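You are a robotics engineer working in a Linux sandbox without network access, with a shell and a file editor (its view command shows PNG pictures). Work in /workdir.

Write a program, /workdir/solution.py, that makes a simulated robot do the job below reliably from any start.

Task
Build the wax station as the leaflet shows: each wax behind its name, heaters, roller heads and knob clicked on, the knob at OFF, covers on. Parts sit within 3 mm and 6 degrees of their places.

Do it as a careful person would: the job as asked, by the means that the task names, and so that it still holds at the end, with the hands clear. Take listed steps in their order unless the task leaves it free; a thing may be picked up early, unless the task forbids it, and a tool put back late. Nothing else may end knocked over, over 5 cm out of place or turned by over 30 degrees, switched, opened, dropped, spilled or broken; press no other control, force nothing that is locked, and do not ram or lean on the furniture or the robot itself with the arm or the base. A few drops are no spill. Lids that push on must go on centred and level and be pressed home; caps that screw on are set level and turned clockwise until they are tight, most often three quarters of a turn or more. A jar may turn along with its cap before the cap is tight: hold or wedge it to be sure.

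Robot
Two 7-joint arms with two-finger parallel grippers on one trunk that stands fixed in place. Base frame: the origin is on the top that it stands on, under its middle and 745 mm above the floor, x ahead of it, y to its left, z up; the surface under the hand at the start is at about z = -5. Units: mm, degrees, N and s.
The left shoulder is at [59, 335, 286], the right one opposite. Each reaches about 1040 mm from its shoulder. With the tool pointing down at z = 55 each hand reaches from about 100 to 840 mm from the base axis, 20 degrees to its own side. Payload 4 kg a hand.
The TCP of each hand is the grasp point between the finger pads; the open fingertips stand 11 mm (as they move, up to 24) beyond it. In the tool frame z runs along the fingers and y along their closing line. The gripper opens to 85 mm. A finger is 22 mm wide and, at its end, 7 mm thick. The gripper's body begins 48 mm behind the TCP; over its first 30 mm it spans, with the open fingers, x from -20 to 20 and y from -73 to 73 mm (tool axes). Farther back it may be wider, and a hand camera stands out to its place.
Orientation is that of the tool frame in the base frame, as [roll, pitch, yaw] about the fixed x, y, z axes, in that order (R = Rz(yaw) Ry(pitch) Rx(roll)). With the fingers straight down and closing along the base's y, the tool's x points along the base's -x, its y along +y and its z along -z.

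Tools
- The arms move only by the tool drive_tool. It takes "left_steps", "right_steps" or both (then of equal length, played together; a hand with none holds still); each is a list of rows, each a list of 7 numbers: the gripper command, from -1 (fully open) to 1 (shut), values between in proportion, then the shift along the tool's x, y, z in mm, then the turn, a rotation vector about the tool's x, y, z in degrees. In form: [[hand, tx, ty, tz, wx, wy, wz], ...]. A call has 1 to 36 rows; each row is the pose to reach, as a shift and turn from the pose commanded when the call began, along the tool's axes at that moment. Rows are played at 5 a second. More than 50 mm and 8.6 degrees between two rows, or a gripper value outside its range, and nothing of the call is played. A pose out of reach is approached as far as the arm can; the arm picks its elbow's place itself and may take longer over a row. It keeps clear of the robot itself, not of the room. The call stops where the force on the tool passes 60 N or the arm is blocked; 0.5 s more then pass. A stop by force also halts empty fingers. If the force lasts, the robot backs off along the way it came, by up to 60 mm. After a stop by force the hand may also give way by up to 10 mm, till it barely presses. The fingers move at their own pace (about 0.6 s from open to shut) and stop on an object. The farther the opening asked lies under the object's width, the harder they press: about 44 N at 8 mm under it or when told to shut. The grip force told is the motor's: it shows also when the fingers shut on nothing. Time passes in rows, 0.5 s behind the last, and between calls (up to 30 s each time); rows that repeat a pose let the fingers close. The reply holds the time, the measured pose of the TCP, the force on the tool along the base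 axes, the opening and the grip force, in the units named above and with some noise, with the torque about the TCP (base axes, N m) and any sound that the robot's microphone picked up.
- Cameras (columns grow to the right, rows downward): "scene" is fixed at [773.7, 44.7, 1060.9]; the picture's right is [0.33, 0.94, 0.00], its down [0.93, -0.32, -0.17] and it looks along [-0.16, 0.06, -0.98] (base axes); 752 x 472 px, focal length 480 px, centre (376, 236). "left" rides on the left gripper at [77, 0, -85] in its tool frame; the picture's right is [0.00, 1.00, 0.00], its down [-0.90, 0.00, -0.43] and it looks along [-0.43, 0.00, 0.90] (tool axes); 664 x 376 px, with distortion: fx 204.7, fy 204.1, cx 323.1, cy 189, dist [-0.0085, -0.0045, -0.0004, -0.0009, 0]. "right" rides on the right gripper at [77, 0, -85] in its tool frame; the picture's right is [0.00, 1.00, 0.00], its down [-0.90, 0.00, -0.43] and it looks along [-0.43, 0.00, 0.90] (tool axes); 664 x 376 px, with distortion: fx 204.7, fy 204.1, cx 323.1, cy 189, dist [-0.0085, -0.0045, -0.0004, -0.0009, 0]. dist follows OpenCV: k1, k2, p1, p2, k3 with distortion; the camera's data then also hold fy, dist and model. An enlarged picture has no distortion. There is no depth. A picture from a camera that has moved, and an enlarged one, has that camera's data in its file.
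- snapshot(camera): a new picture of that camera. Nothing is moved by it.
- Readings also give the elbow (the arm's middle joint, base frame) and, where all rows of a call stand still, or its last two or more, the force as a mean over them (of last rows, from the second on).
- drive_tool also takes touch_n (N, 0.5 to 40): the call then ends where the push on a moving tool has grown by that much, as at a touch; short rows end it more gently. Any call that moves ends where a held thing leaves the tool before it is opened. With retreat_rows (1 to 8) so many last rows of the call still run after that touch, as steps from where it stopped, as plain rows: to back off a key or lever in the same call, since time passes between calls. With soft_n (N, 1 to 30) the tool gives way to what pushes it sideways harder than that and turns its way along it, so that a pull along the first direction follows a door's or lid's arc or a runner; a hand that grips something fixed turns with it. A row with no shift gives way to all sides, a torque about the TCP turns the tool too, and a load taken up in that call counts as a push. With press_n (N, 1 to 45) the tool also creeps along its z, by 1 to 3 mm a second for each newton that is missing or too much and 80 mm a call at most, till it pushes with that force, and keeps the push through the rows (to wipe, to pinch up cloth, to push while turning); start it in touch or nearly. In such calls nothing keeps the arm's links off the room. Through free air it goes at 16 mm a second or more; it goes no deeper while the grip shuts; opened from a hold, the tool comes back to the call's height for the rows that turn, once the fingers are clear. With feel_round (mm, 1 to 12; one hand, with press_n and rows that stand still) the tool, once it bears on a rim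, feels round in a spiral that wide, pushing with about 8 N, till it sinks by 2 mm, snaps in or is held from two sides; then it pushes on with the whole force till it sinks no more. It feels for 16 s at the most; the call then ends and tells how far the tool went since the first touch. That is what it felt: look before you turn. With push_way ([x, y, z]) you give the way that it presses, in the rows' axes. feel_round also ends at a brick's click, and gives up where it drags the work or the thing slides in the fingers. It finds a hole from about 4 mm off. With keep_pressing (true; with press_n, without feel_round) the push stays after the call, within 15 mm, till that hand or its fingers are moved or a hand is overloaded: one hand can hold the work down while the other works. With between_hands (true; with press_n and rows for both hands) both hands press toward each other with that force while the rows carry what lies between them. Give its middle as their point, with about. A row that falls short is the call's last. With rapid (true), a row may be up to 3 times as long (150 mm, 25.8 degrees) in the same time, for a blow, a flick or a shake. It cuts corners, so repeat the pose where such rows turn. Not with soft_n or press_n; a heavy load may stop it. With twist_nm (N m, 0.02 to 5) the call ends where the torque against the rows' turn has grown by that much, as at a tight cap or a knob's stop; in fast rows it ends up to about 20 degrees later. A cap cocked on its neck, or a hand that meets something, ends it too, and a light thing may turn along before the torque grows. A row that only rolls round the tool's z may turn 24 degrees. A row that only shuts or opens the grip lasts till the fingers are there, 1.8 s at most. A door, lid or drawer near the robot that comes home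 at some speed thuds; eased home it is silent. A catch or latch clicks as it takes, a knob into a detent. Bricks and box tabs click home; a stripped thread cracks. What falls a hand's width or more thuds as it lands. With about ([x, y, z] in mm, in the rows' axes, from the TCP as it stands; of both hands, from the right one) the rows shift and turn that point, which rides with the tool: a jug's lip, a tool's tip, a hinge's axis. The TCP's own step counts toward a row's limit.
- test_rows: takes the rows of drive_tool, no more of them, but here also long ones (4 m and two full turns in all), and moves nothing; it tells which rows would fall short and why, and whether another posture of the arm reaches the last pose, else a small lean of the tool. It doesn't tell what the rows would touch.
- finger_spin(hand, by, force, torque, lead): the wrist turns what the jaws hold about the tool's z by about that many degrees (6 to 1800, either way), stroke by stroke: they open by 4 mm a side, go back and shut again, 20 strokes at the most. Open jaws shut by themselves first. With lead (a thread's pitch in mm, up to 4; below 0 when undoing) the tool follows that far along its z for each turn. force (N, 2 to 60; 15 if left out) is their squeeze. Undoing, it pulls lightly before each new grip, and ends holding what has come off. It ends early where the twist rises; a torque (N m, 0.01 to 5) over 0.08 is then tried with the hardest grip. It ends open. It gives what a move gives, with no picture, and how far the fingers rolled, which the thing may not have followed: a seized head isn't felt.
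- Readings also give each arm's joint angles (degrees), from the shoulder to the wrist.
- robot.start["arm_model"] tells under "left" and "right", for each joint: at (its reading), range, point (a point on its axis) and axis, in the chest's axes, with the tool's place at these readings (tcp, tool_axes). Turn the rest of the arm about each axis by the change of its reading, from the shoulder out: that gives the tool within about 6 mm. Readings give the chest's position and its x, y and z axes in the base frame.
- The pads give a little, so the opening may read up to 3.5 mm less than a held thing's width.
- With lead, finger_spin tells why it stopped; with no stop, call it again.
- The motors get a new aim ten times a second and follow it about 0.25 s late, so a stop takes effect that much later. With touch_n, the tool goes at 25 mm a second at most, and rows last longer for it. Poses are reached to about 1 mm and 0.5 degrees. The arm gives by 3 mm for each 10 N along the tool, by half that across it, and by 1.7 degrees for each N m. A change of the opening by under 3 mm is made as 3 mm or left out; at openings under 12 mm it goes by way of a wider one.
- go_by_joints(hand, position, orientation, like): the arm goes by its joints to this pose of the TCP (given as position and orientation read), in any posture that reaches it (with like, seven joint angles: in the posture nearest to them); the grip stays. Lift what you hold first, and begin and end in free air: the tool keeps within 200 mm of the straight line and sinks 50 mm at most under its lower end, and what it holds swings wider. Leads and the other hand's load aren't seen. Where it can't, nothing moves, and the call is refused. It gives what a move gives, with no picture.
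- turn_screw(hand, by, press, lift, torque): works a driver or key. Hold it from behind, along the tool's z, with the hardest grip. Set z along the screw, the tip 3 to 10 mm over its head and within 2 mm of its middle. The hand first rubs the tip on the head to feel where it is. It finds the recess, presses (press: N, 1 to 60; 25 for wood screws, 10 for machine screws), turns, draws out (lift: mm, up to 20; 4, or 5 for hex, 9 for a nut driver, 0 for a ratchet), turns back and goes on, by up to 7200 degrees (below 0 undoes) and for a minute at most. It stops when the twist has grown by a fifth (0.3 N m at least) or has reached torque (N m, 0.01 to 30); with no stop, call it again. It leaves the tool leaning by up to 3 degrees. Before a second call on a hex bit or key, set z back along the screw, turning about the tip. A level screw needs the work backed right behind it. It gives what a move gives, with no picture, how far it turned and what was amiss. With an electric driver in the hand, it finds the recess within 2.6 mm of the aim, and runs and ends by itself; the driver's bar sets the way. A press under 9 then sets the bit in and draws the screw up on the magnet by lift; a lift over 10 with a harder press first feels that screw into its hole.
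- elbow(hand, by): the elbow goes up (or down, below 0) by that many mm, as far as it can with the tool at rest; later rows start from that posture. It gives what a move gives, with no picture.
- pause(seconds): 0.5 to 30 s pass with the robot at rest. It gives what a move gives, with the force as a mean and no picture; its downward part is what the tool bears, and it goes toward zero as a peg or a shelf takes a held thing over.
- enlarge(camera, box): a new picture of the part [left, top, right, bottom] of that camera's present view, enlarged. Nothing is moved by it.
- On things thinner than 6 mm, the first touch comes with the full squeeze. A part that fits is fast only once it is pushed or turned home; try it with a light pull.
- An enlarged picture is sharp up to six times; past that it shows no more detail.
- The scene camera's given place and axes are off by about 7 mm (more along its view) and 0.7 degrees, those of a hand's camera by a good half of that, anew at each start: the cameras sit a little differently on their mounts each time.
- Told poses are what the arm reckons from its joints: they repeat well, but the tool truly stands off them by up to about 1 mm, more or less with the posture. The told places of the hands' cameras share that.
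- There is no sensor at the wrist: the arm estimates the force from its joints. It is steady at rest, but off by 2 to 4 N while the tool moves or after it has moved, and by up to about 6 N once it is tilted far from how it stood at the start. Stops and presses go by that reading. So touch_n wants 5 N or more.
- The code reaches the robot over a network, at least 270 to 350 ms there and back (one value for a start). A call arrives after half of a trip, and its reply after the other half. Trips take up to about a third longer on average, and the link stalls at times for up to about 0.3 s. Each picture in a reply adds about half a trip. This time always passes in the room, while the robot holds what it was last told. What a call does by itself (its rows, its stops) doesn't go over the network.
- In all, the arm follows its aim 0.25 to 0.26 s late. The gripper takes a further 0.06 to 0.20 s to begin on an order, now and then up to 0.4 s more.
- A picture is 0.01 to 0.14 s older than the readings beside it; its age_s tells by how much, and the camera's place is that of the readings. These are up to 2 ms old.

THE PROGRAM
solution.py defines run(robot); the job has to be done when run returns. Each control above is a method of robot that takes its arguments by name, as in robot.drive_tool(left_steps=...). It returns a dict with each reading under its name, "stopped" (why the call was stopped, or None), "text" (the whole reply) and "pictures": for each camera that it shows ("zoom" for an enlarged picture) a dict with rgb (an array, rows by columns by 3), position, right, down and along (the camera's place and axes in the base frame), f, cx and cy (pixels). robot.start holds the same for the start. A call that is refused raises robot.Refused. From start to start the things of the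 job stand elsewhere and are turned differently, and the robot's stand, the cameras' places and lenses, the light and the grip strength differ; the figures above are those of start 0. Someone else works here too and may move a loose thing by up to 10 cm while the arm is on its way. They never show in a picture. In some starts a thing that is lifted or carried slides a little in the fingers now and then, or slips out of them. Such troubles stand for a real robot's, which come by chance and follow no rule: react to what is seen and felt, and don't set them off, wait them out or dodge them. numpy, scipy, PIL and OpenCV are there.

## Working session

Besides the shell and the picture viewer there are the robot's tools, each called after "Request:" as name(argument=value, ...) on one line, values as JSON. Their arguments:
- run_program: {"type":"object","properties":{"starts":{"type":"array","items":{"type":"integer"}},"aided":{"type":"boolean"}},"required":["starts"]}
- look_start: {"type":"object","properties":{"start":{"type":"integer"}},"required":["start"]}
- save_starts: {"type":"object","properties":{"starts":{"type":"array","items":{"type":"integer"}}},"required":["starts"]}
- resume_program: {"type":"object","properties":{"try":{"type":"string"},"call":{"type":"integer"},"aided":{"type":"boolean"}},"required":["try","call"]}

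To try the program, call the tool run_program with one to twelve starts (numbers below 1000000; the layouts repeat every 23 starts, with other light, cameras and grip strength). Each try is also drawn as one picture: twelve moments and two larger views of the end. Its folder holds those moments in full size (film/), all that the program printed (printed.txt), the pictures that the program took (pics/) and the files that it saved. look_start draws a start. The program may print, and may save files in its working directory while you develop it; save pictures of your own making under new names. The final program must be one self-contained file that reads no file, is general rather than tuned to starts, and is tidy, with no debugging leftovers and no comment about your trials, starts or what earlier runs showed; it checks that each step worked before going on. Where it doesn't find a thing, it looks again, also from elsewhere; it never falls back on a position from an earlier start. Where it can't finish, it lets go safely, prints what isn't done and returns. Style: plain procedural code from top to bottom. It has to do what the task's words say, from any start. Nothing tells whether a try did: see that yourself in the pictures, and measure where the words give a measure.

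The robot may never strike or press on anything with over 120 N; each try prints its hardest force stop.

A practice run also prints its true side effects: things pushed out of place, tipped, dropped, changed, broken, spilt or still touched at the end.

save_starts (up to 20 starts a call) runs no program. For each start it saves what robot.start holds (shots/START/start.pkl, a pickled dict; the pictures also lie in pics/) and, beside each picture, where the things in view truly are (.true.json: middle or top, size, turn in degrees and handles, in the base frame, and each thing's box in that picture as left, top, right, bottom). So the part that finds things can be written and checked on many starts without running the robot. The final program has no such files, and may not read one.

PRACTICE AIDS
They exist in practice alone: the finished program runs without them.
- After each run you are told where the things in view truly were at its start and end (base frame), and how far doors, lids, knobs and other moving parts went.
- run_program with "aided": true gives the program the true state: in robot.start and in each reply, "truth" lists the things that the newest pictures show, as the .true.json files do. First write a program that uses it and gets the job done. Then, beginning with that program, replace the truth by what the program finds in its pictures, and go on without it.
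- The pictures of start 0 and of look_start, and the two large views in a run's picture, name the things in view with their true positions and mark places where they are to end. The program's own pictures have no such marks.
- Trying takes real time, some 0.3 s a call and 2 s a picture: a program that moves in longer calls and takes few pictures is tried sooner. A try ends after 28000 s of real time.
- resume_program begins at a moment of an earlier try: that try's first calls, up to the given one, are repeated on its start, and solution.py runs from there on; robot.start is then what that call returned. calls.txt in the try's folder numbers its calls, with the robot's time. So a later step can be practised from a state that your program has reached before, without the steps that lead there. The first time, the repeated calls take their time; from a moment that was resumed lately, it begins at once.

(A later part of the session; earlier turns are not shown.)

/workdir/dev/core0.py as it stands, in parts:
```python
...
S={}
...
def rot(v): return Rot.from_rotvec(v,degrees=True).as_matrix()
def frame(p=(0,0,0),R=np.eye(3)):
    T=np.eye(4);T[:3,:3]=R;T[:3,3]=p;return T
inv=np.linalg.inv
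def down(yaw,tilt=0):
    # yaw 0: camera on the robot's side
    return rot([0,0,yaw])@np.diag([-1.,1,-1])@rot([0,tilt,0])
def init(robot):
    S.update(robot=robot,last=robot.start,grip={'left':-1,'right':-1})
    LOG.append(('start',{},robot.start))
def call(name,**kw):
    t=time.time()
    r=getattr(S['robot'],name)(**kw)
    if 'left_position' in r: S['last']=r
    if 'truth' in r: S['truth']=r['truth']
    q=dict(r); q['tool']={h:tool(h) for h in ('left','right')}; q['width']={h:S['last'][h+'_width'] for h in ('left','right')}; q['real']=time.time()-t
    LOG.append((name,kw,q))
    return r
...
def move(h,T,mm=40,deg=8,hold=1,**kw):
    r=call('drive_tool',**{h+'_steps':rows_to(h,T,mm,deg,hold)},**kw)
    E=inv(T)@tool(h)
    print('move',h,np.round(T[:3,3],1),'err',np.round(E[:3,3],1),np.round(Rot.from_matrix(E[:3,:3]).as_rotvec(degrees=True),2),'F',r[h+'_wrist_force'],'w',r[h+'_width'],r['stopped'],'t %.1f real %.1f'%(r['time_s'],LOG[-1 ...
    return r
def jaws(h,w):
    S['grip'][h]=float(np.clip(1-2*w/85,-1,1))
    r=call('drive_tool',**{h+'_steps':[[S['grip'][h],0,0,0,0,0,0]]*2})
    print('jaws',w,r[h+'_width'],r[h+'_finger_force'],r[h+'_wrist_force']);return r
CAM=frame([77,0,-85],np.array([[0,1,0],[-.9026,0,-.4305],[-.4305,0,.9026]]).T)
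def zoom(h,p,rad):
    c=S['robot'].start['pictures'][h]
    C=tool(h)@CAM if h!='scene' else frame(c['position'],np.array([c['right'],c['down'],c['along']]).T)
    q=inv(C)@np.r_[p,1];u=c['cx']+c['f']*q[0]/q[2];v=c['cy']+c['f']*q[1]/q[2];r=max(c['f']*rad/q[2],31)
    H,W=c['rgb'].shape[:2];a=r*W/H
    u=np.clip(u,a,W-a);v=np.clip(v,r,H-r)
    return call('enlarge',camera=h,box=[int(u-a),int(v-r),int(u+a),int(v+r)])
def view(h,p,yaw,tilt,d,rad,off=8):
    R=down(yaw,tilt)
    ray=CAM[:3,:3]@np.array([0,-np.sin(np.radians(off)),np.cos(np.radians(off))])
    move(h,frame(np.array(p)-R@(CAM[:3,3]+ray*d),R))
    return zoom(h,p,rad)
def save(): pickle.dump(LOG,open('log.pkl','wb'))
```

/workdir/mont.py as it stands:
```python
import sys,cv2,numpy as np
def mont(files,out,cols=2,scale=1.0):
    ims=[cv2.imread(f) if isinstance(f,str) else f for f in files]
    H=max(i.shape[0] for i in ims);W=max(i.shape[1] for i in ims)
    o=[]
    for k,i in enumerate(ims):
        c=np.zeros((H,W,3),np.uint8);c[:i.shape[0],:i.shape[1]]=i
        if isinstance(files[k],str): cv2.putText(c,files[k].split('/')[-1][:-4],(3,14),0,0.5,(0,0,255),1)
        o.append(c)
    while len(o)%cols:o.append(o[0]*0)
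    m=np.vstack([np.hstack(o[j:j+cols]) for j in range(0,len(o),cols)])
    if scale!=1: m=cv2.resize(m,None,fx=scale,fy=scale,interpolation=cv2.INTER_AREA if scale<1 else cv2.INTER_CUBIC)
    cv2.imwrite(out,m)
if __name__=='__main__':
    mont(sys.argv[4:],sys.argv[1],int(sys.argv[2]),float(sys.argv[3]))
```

View /workdir/pics/a.png

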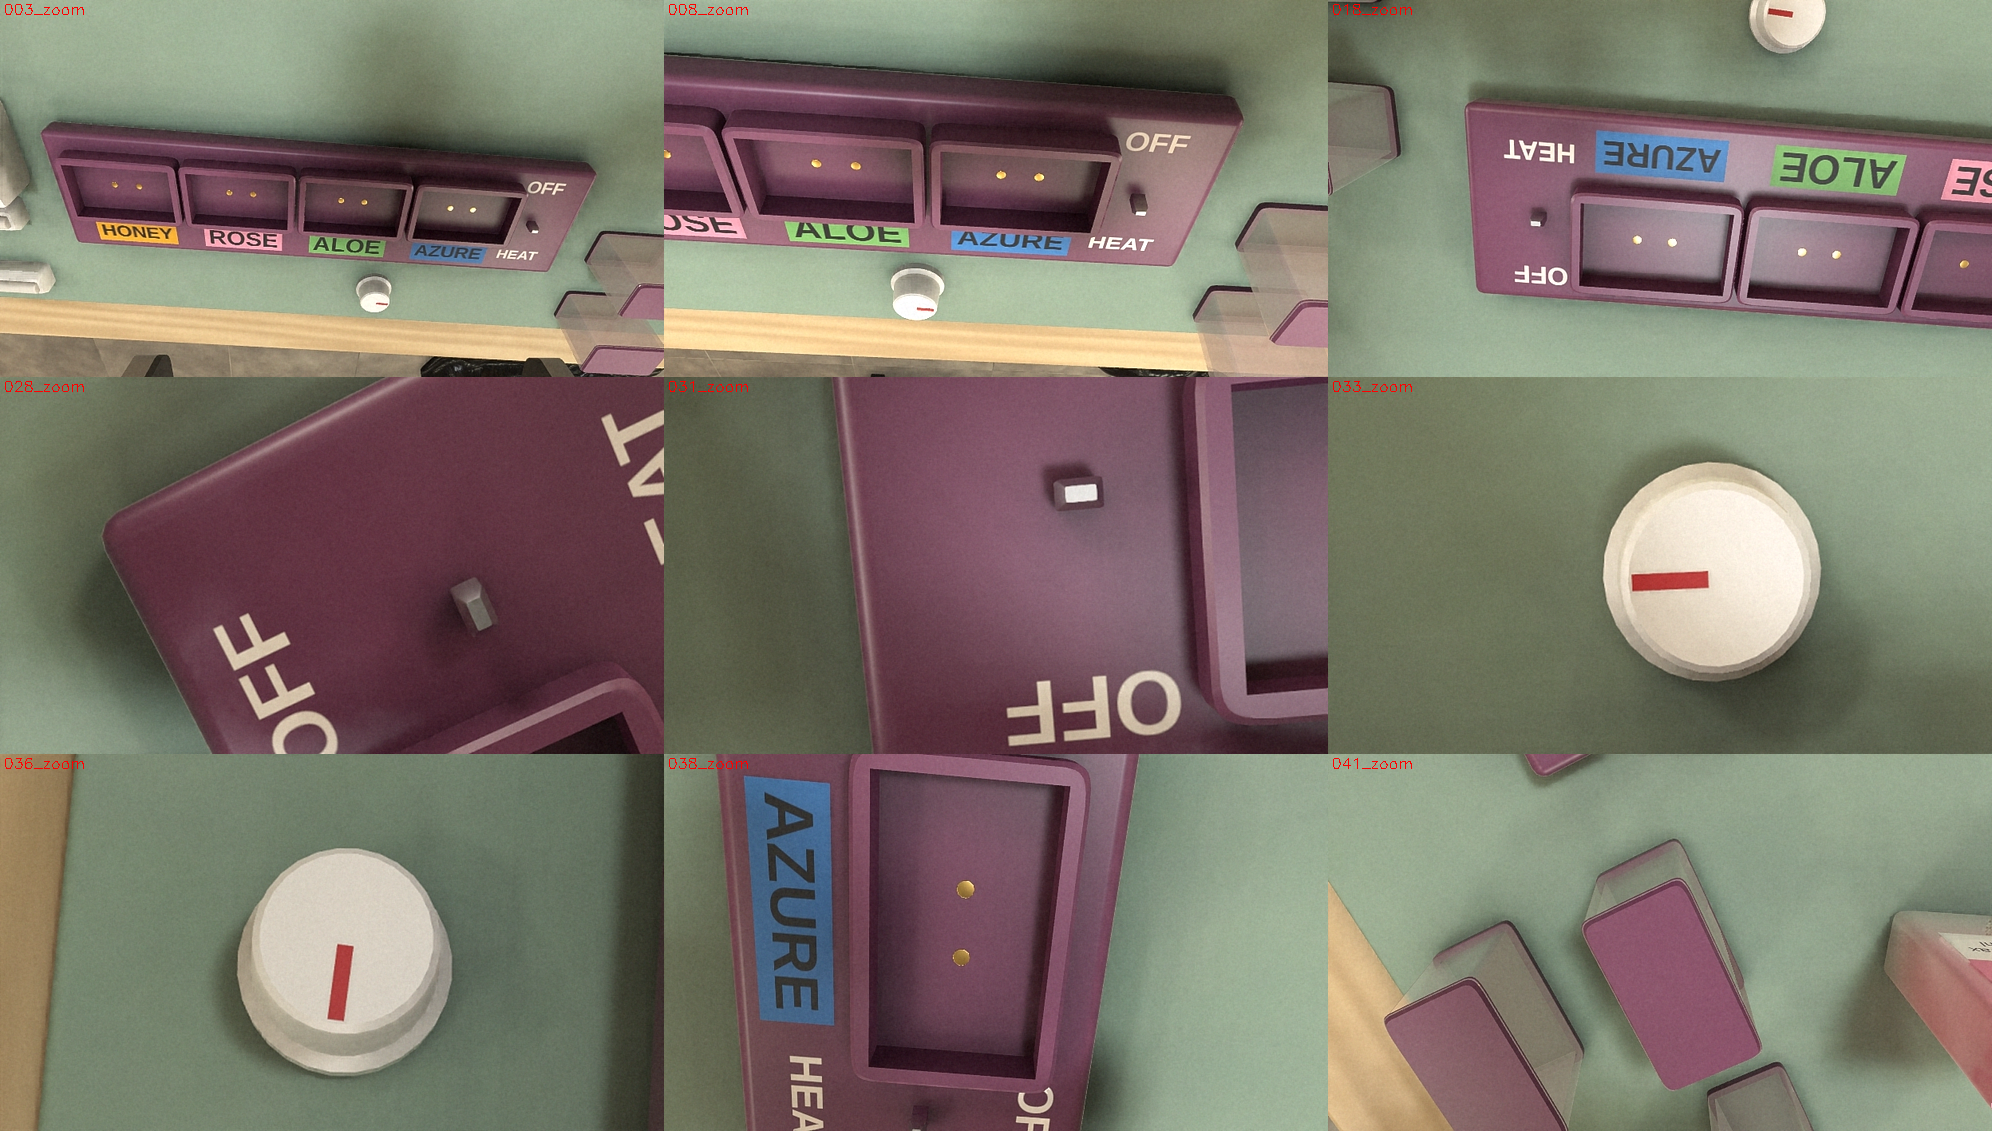

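```bash
cd /workdir; cat dev/core0.py > solution.py; cat >> solution.py <<'E'
def run(robot):
    init(robot)
    def v(h,*a):
        view(h,*a); print('   ',a,S['last'][h+'_joint angles'])
    try:
        move('left',frame([400,400,300],down(20)))
        v('right',[470,-340,30],-30,-25,380,180)
        v('right',[450,-383,42],-5,0,240,70)
        v('right',[450,-383,42],-90,0,240,70)
        v('right',[450,-383,42],-170,0,240,70)
        v('right',[469,-297,18],-170,-25,260,70)
        v('right',[591,-301,11],-184,0,180,30)
        v('right',[591,-301,11],-184,25,180,30)
        v('right',[591,-301,11],-140,25,180,30)
        v('right',[591,-301,11],-94,25,180,30)
        v('right',[591,-301,11],-94,-25,200,30)
        for yaw,tilt in [(-60,0),(-90,-25),(-120,5),(-180,0),(-180,-20),(-240,0),(-270,-20),(-150,-10),(0,0)]:
            v('right',[520,-120,15],yaw,tilt,280,95)
        move('right',frame([400,-100,120],down(-90)))
        for w in (85,60,38,24,0):
            jaws('right',w)
            call('enlarge',camera='right',box=[160,190,488,376])
    finally: save()
    print(' '*3000)
E
```

```text
(no output)
```

Request:
run_program(starts=[19], aided=true)

```text
start 19: the program ran to its end; ended at 72 s after 50 calls; force stops 0; side effects: none; picture: runs/006_start19/film.png
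truly, at the start (base frame, mm): honey wax cartridge middle [330.0, 309.0, 48.0], turned 69.0 degrees; roller cover middle [627.0, 187.0, 30.0], turned 86.0 degrees; rose wax cartridge middle [477.0, 247.0, 56.0], turned -34.0 degrees; roller cover middle [642.0, 288.0, 30.0], turned 35.0 degrees; aloe wax cartridge middle [293.0, 211.0, 48.0], turned -159.0 degrees; roller cover middle [562.0, 192.0, 30.0], turned 86.0 degrees; azure wax cartridge middle [337.0, 136.0, 48.0], turned 81.0 degrees; roller cover middle [569.0, 284.0, 30.0], turned 86.0 degrees; cartridge heater middle [469.0, -297.0, 18.0], turned -4.0 degrees; roller head middle [591.0, -301.0, 11.0], turned 86.0 degrees; cartridge heater middle [450.0, -383.0, 42.0], turned 86.0 degrees; roller head middle [576.0, -376.0, 11.0], turned 43.0 degrees; cartridge heater middle [382.0, -286.0, 42.0], turned 86.0 degrees; roller head middle [527.0, -297.0, 11.0], turned 86.0 degrees; cartridge heater middle [375.0, -378.0, 42.0], turned 86.0 degrees; roller head middle [520.0, -388.0, 11.0], turned 86.0 degrees
truly, at the end (base frame, mm): honey wax cartridge middle [330.0, 309.0, 48.0], turned 69.0 degrees; roller cover middle [627.0, 187.0, 30.0], turned 86.0 degrees; rose wax cartridge middle [477.0, 247.0, 56.0], turned -34.0 degrees; roller cover middle [642.0, 288.0, 30.0], turned 35.0 degrees; aloe wax cartridge middle [293.0, 211.0, 48.0], turned -159.0 degrees; roller cover middle [562.0, 192.0, 30.0], turned 86.0 degrees; azure wax cartridge middle [337.0, 136.0, 48.0], turned 81.0 degrees; roller cover middle [569.0, 284.0, 30.0], turned 86.0 degrees; cartridge heater middle [469.0, -297.0, 18.0], turned -4.0 degrees; roller head middle [591.0, -301.0, 11.0], turned 86.0 degrees; cartridge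 heater middle [450.0, -383.0, 42.0], turned 86.0 degrees; roller head middle [576.0, -376.0, 11.0], turned 43.0 degrees; cartridge heater middle [382.0, -286.0, 42.0], turned 86.0 degrees; roller head middle [527.0, -297.0, 11.0], turned 86.0 degrees; cartridge heater middle [375.0, -378.0, 42.0], turned 86.0 degrees; roller head middle [520.0, -388.0, 11.0], turned 86.0 degrees
```

```bash
cd /workdir; R=$(ls -d runs/*|tail -1); cut -c1-200 $R/printed.txt | grep -v '^move' ; python3 - <<E
from mont import mont
import glob
g=sorted(glob.glob('runs/005_start19/pics/*zoom.png'))
f=sorted(glob.glob('$R/pics/*zoom.png'));print(len(f))
mont([g[i] for i in (16,18,19,20,22)]+[f[i] for i in (0,1,3,4)],'pics/b.png',3,1)
mont([f[i] for i in (5,6,7,8,9,19,21,22,23)],'pics/c.png',3,1)
E
```

```text
    ([470, -340, 30], -30, -25, 380, 180) [-42.9, -21.0, -57.6, 127.1, -0.1, 46.3, 134.2]
    ([450, -383, 42], -5, 0, 240, 70) [-44.6, 30.4, -53.5, 104.4, 28.0, 59.9, 155.1]
    ([450, -383, 42], -90, 0, 240, 70) [-31.6, 23.0, -31.1, 105.9, 14.3, 55.1, 84.4]
    ([450, -383, 42], -170, 0, 240, 70) [-17.3, 19.7, -11.8, 107.3, 4.9, 53.5, 13.3]
    ([469, -297, 18], -170, -25, 260, 70) [2.1, 49.6, -9.6, 62.5, 7.6, 93.4, -1.3]
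    ([591, -301, 11], -184, 0, 180, 30) [-3.3, 40.3, -10.2, 90.0, 8.2, 50.4, -13.7]
    ([591, -301, 11], -184, 25, 180, 30) [14.5, 31.0, 9.9, 125.1, 20.0, -0.4, -31.2]
    ([591, -301, 11], -140, 25, 180, 30) [-46.1, 46.4, -49.4, 113.7, 43.8, 20.2, 12.2]
    ([591, -301, 11], -94, 25, 180, 30) [-49.3, 69.9, -71.5, 83.8, 43.7, 63.1, 66.5]
    ([591, -301, 11], -94, -25, 200, 30) [-3.4, 57.3, -47.4, 74.2, 57.8, 86.6, 35.0]
    ([520, -120, 15], -60, 0, 280, 95) [-9.3, 50.6, -70.4, 82.5, 47.6, 79.9, 57.8]
    ([520, -120, 15], -90, -25, 280, 95) [25.2, 58.5, -47.4, 55.7, 50.8, 101.9, 26.8]
    ([520, -120, 15], -120, 5, 280, 95) [-12.0, 41.8, -59.4, 88.7, 36.6, 66.0, 6.8]
    ([520, -120, 15], -180, 0, 280, 95) [0.6, 39.9, -42.4, 80.7, 27.3, 70.3, -45.5]
    ([520, -120, 15], -180, -20, 280, 95) [8.0, 61.9, -38.9, 37.8, 23.5, 104.1, -31.5]
    ([520, -120, 15], -240, 0, 280, 95) [7.4, 34.8, -26.7, 83.2, 16.2, 65.7, -97.0]
    ([520, -120, 15], -270, -20, 280, 95) [-15.5, 32.6, -30.3, 95.2, -4.8, 52.3, -97.5]
    ([520, -120, 15], -150, -10, 280, 95) [6.4, 52.7, -47.3, 59.9, 33.4, 90.6, -16.1]
    ([520, -120, 15], 0, 0, 280, 95) [-12.2, 57.6, -82.8, 83.8, 57.1, 87.0, 111.4]
jaws 85 85.1 0.0 [0.9, -0.5, -1.0]
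jaws 60 60.5 0.1 [0.9, -0.4, -1.0]
jaws 38 38.4 0.0 [0.8, -0.4, -1.0]
jaws 24 24.3 0.0 [0.7, -0.3, -0.9]
jaws 0 0.0 34.4 [0.7, -0.4, -1.0]
                                                                                                                                                                                                        
24
```

View /workdir/pics/b.png

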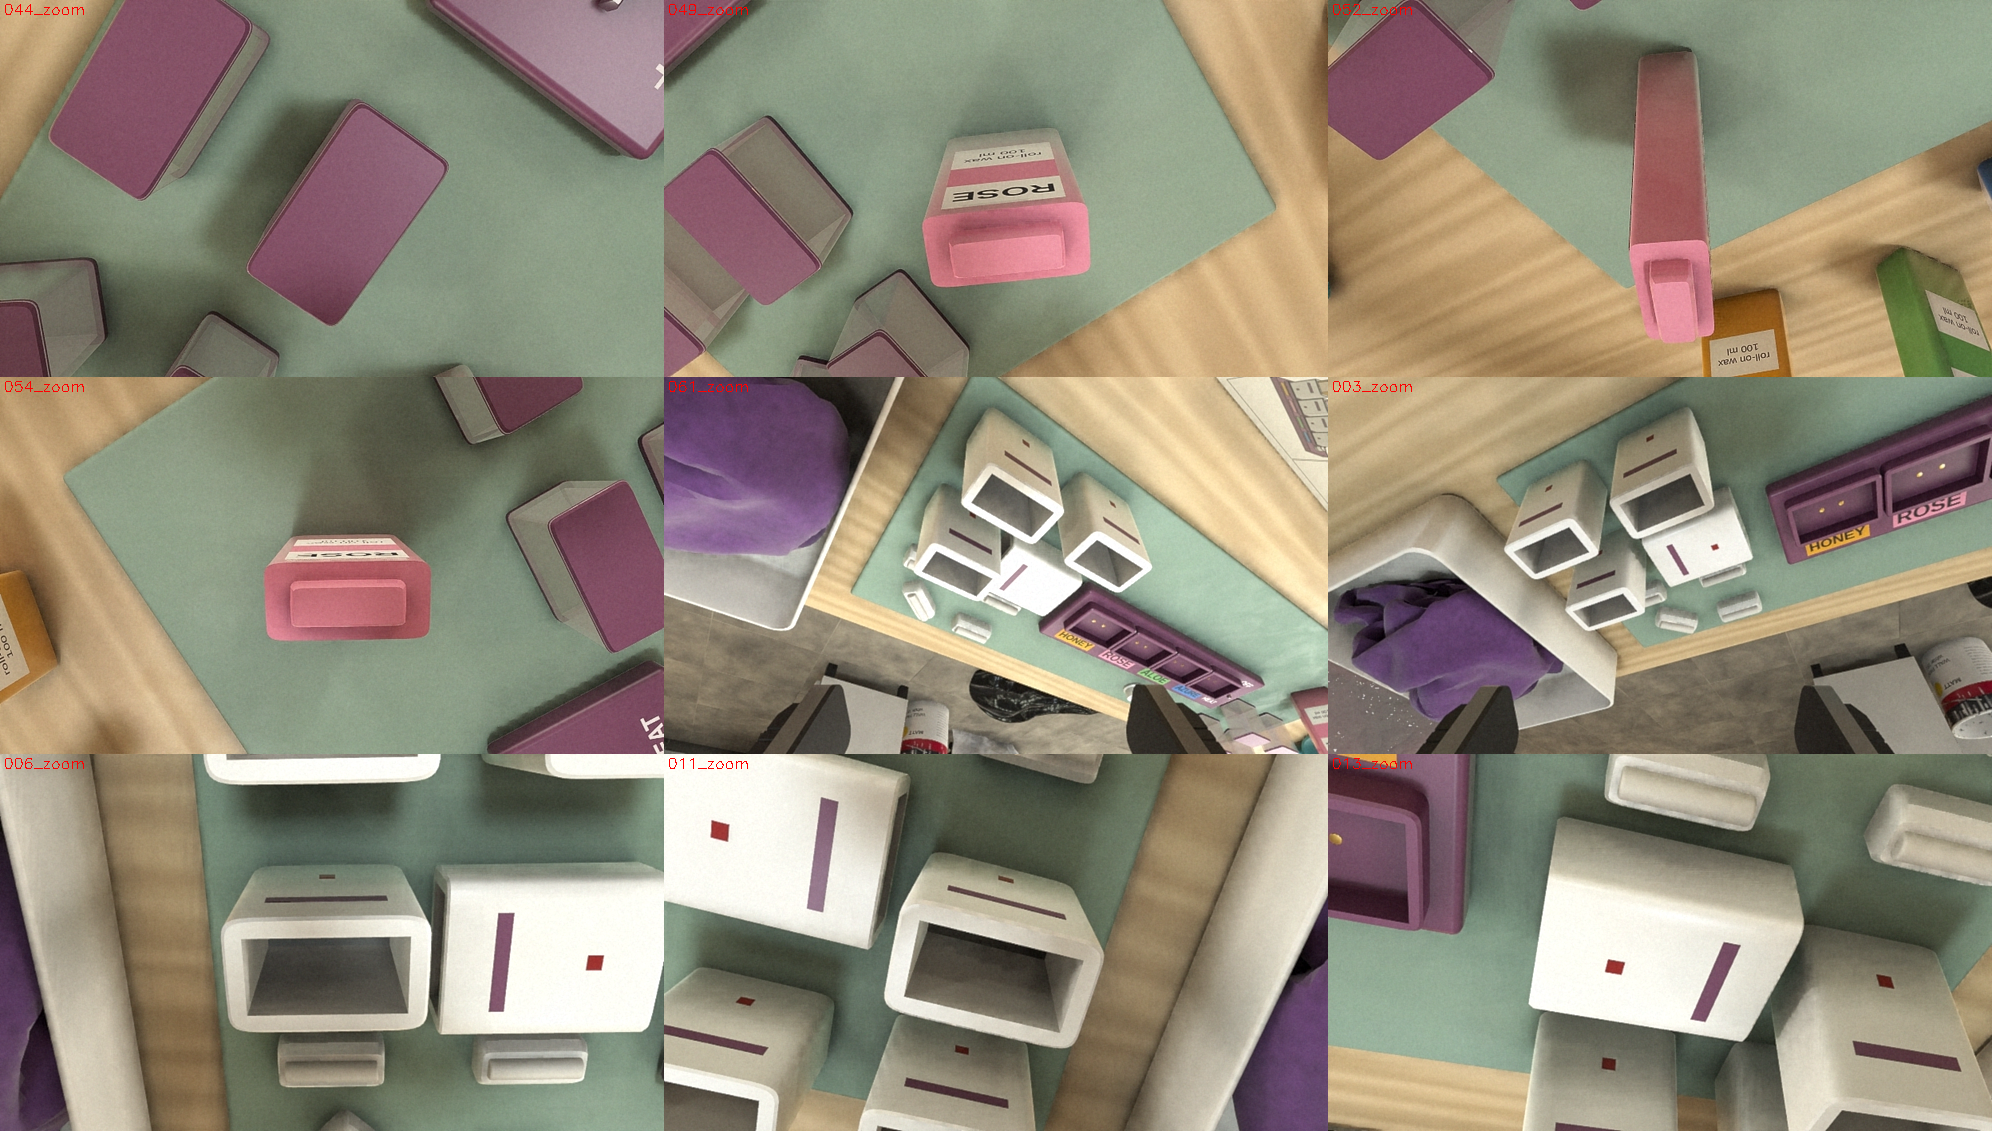

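View /workdir/pics/c.png

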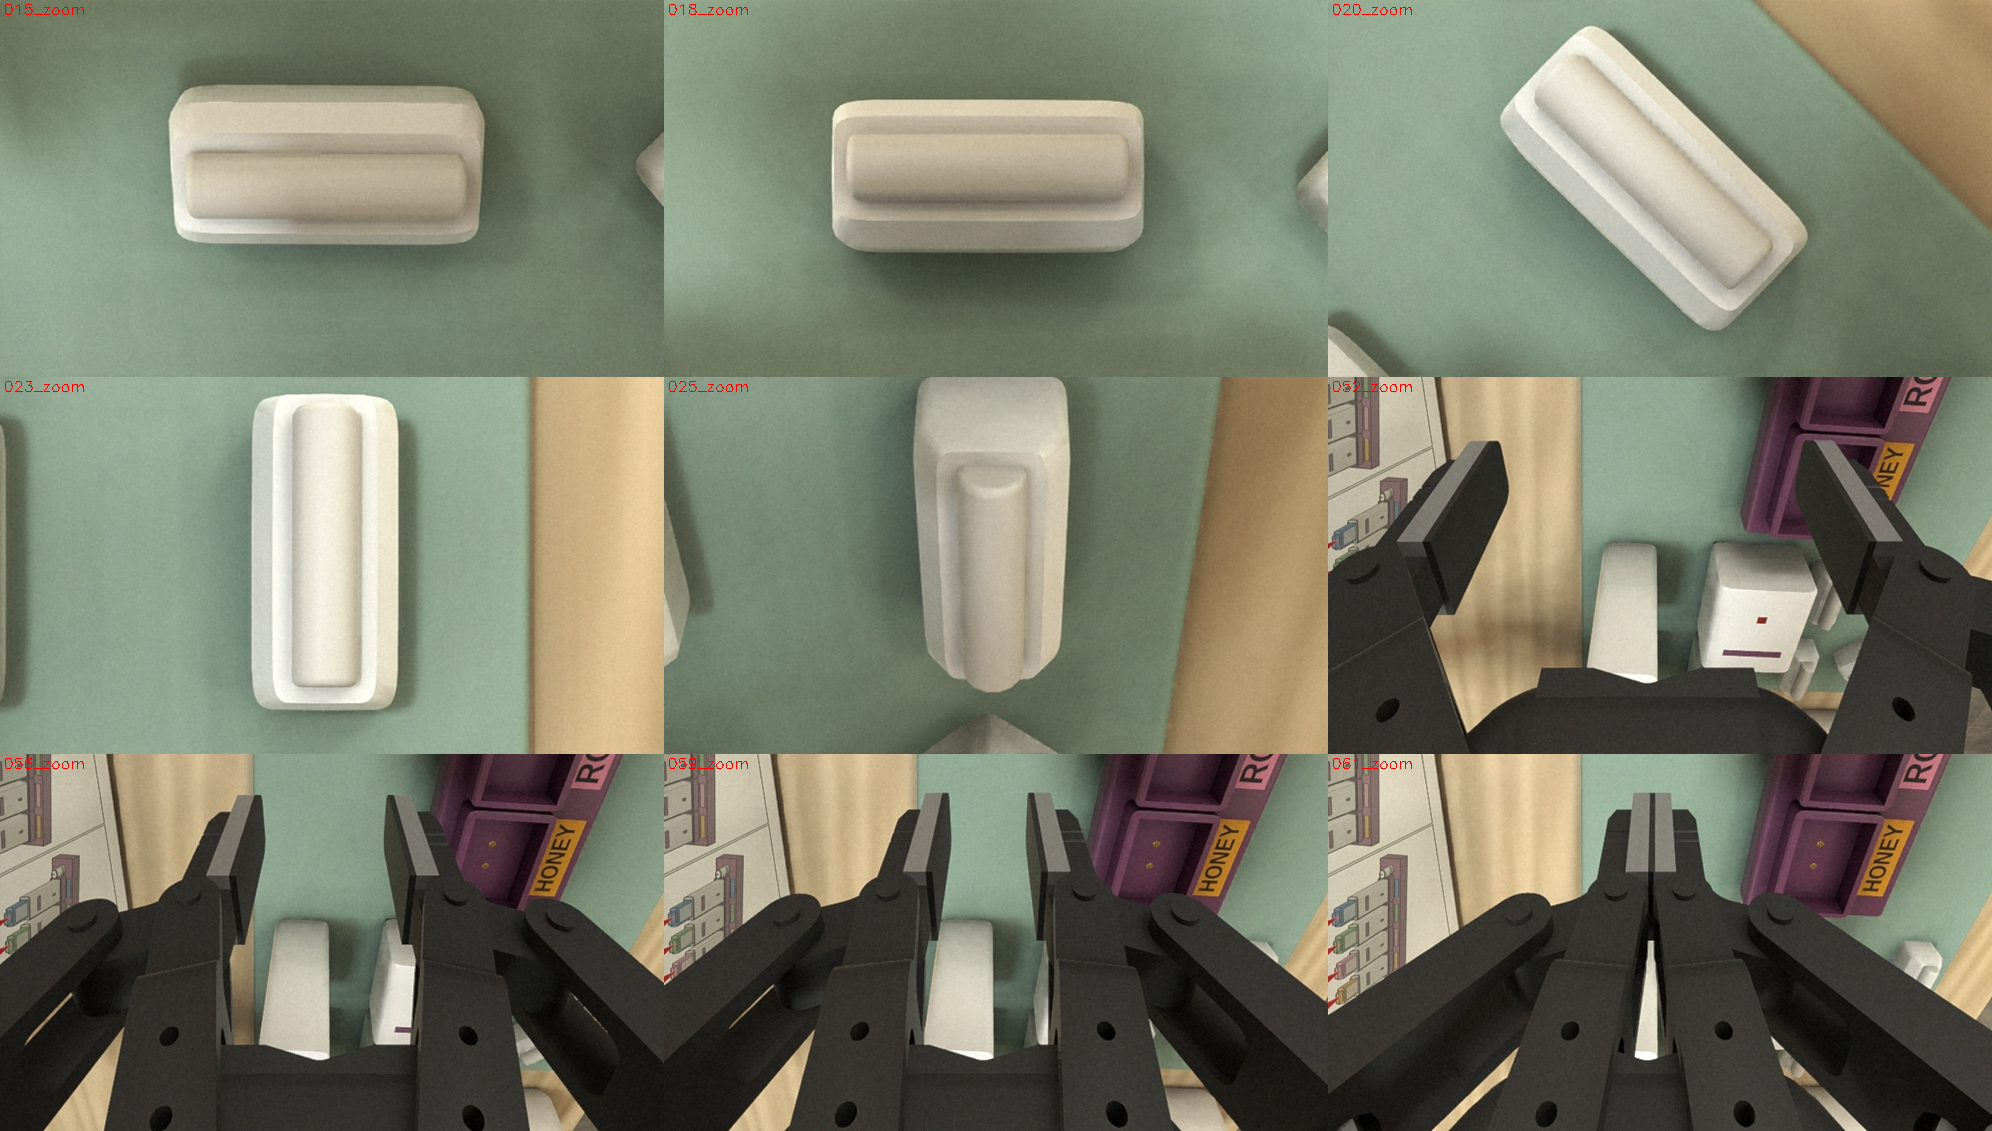

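```bash
cd /workdir; cat > dev/ba0.py <<'E'
import pickle,numpy as np,cv2,sys
sys.path.insert(0,'dev')
from core0 import *
from scipy.optimize import least_squares
np.set_printoptions(precision=2,suppress=True,linewidth=160)
def views(run):
    L=pickle.load(open(f'runs/{run}/log.pkl','rb'));out=[]
    for n,kw,r in L:
        if n=='enlarge':
            p=r['pictures']['zoom'];h=kw['camera']
            R=Rot.from_matrix(np.array([p['right'],p['down'],p['along']]).T).as_matrix()
            out.append(dict(p,hand=h,C=frame(p['position'],R),tool=r['tool'].get(h),real=r['real'],box=kw['box']))
    return out
A=views('005_start19');B=views('006_start19')
print('real',np.mean([v['real'] for v in A]))
for v in A[:6]+B[:5]:
    E=inv(v['tool']@CAM)@v['C'];print(v['hand'],E[:3,3],Rot.from_matrix(E[:3,:3]).as_rotvec(degrees=True),v['box'],v['f'],v['cx'],v['cy'],v.get('fy'),v['rgb'].shape)
V=A[:10]+[A[14]]+B[10:19]
# SIFT tracks on rectified pictures
B0=frame([513,-47,0],rot([0,0,86]))
def proj(v,C,P):
    q=(P-C[:3,3])@C[:3,:3];return q[:,:2]/q[:,2:]*v['f']+[v['cx'],v['cy']]
ims=[]
for k in (0,6,14):
    v=V[k];s=4
    X,Y=np.meshgrid(np.arange(-190,190,1/s),np.arange(55,-55,-1/s))
    P=np.c_[X.ravel(),Y.ravel(),np.full(X.size,15)]@B0[:3,:3].T+B0[:3,3]
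    uv=proj(v,v['C'],P).reshape(*X.shape,2).astype('f4')
    im=cv2.remap(v['rgb'],uv,None,1)[...,::-1].copy()
    for x in range(-180,190,20): cv2.line(im,((x+190)*s,0),((x+190)*s,10),(0,0,255));cv2.putText(im,str(x),((x+190)*s,22),0,.4,(0,0,255))
    for y in range(-50,55,10): cv2.line(im,(0,(55-y)*s),(10,(55-y)*s),(0,0,255));cv2.putText(im,str(y),(12,(55-y)*s),0,.4,(0,0,255))
    ims.append(im)
cv2.imwrite('pics/a.png',np.vstack(ims[1:]))
E
python3 dev/ba0.py
```

```text
real 0.7133406755086538
left [-0.58  0.41 -0.39] [ 0.1  -0.08 -0.04] [178, 79, 466, 242] 467.3 333.7 254.2 None (377, 664, 3)
left [-1.16 -0.15  0.08] [-0.05  0.    0.11] [204, 91, 443, 226] 565.3 330.1 273.3 None (377, 664, 3)
left [-0.79  0.06  0.51] [ 0.08 -0.01  0.  ] [204, 92, 442, 227] 565.8 331.6 270.6 None (377, 664, 3)
left [-0.67  0.09  0.56] [ 0.03 -0.04  0.09] [204, 92, 443, 227] 565.3 330.1 270.5 None (377, 664, 3)
left [-1.02  0.62 -0.08] [ 0.07 -0.02  0.11] [202, 93, 441, 228] 565.3 335.7 267.7 None (377, 664, 3)
left [-0.67  0.42  0.34] [-0.07 -0.06  0.07] [205, 92, 442, 226] 570.4 330.1 272.8 None (377, 664, 3)
right [-0.13  0.24 -0.17] [ 0.03 -0.04 -0.01] [149, 62, 495, 257] 387.1 333.1 245.3 None (377, 664, 3)
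right [ 0.46  0.46 -0.22] [-0.03 -0.15  0.09] [216, 100, 429, 221] 632.3 333.3 277.1 None (377, 664, 3)
right [-0.22  0.53 -0.41] [-0.02 -0.02 -0.02] [217, 100, 429, 220] 637.4 331.7 279.3 None (377, 664, 3)
right [-0.17  0.36 -0.27] [-0.04 -0.04 -0.03] [216, 99, 429, 220] 632.3 333.3 280.1 None (377, 664, 3)
right [ 0.58  0.7  -0.6 ] [-0.   -0.12 -0.02] [224, 105, 421, 216] 687.2 333.3 284.7 None (377, 664, 3)
```

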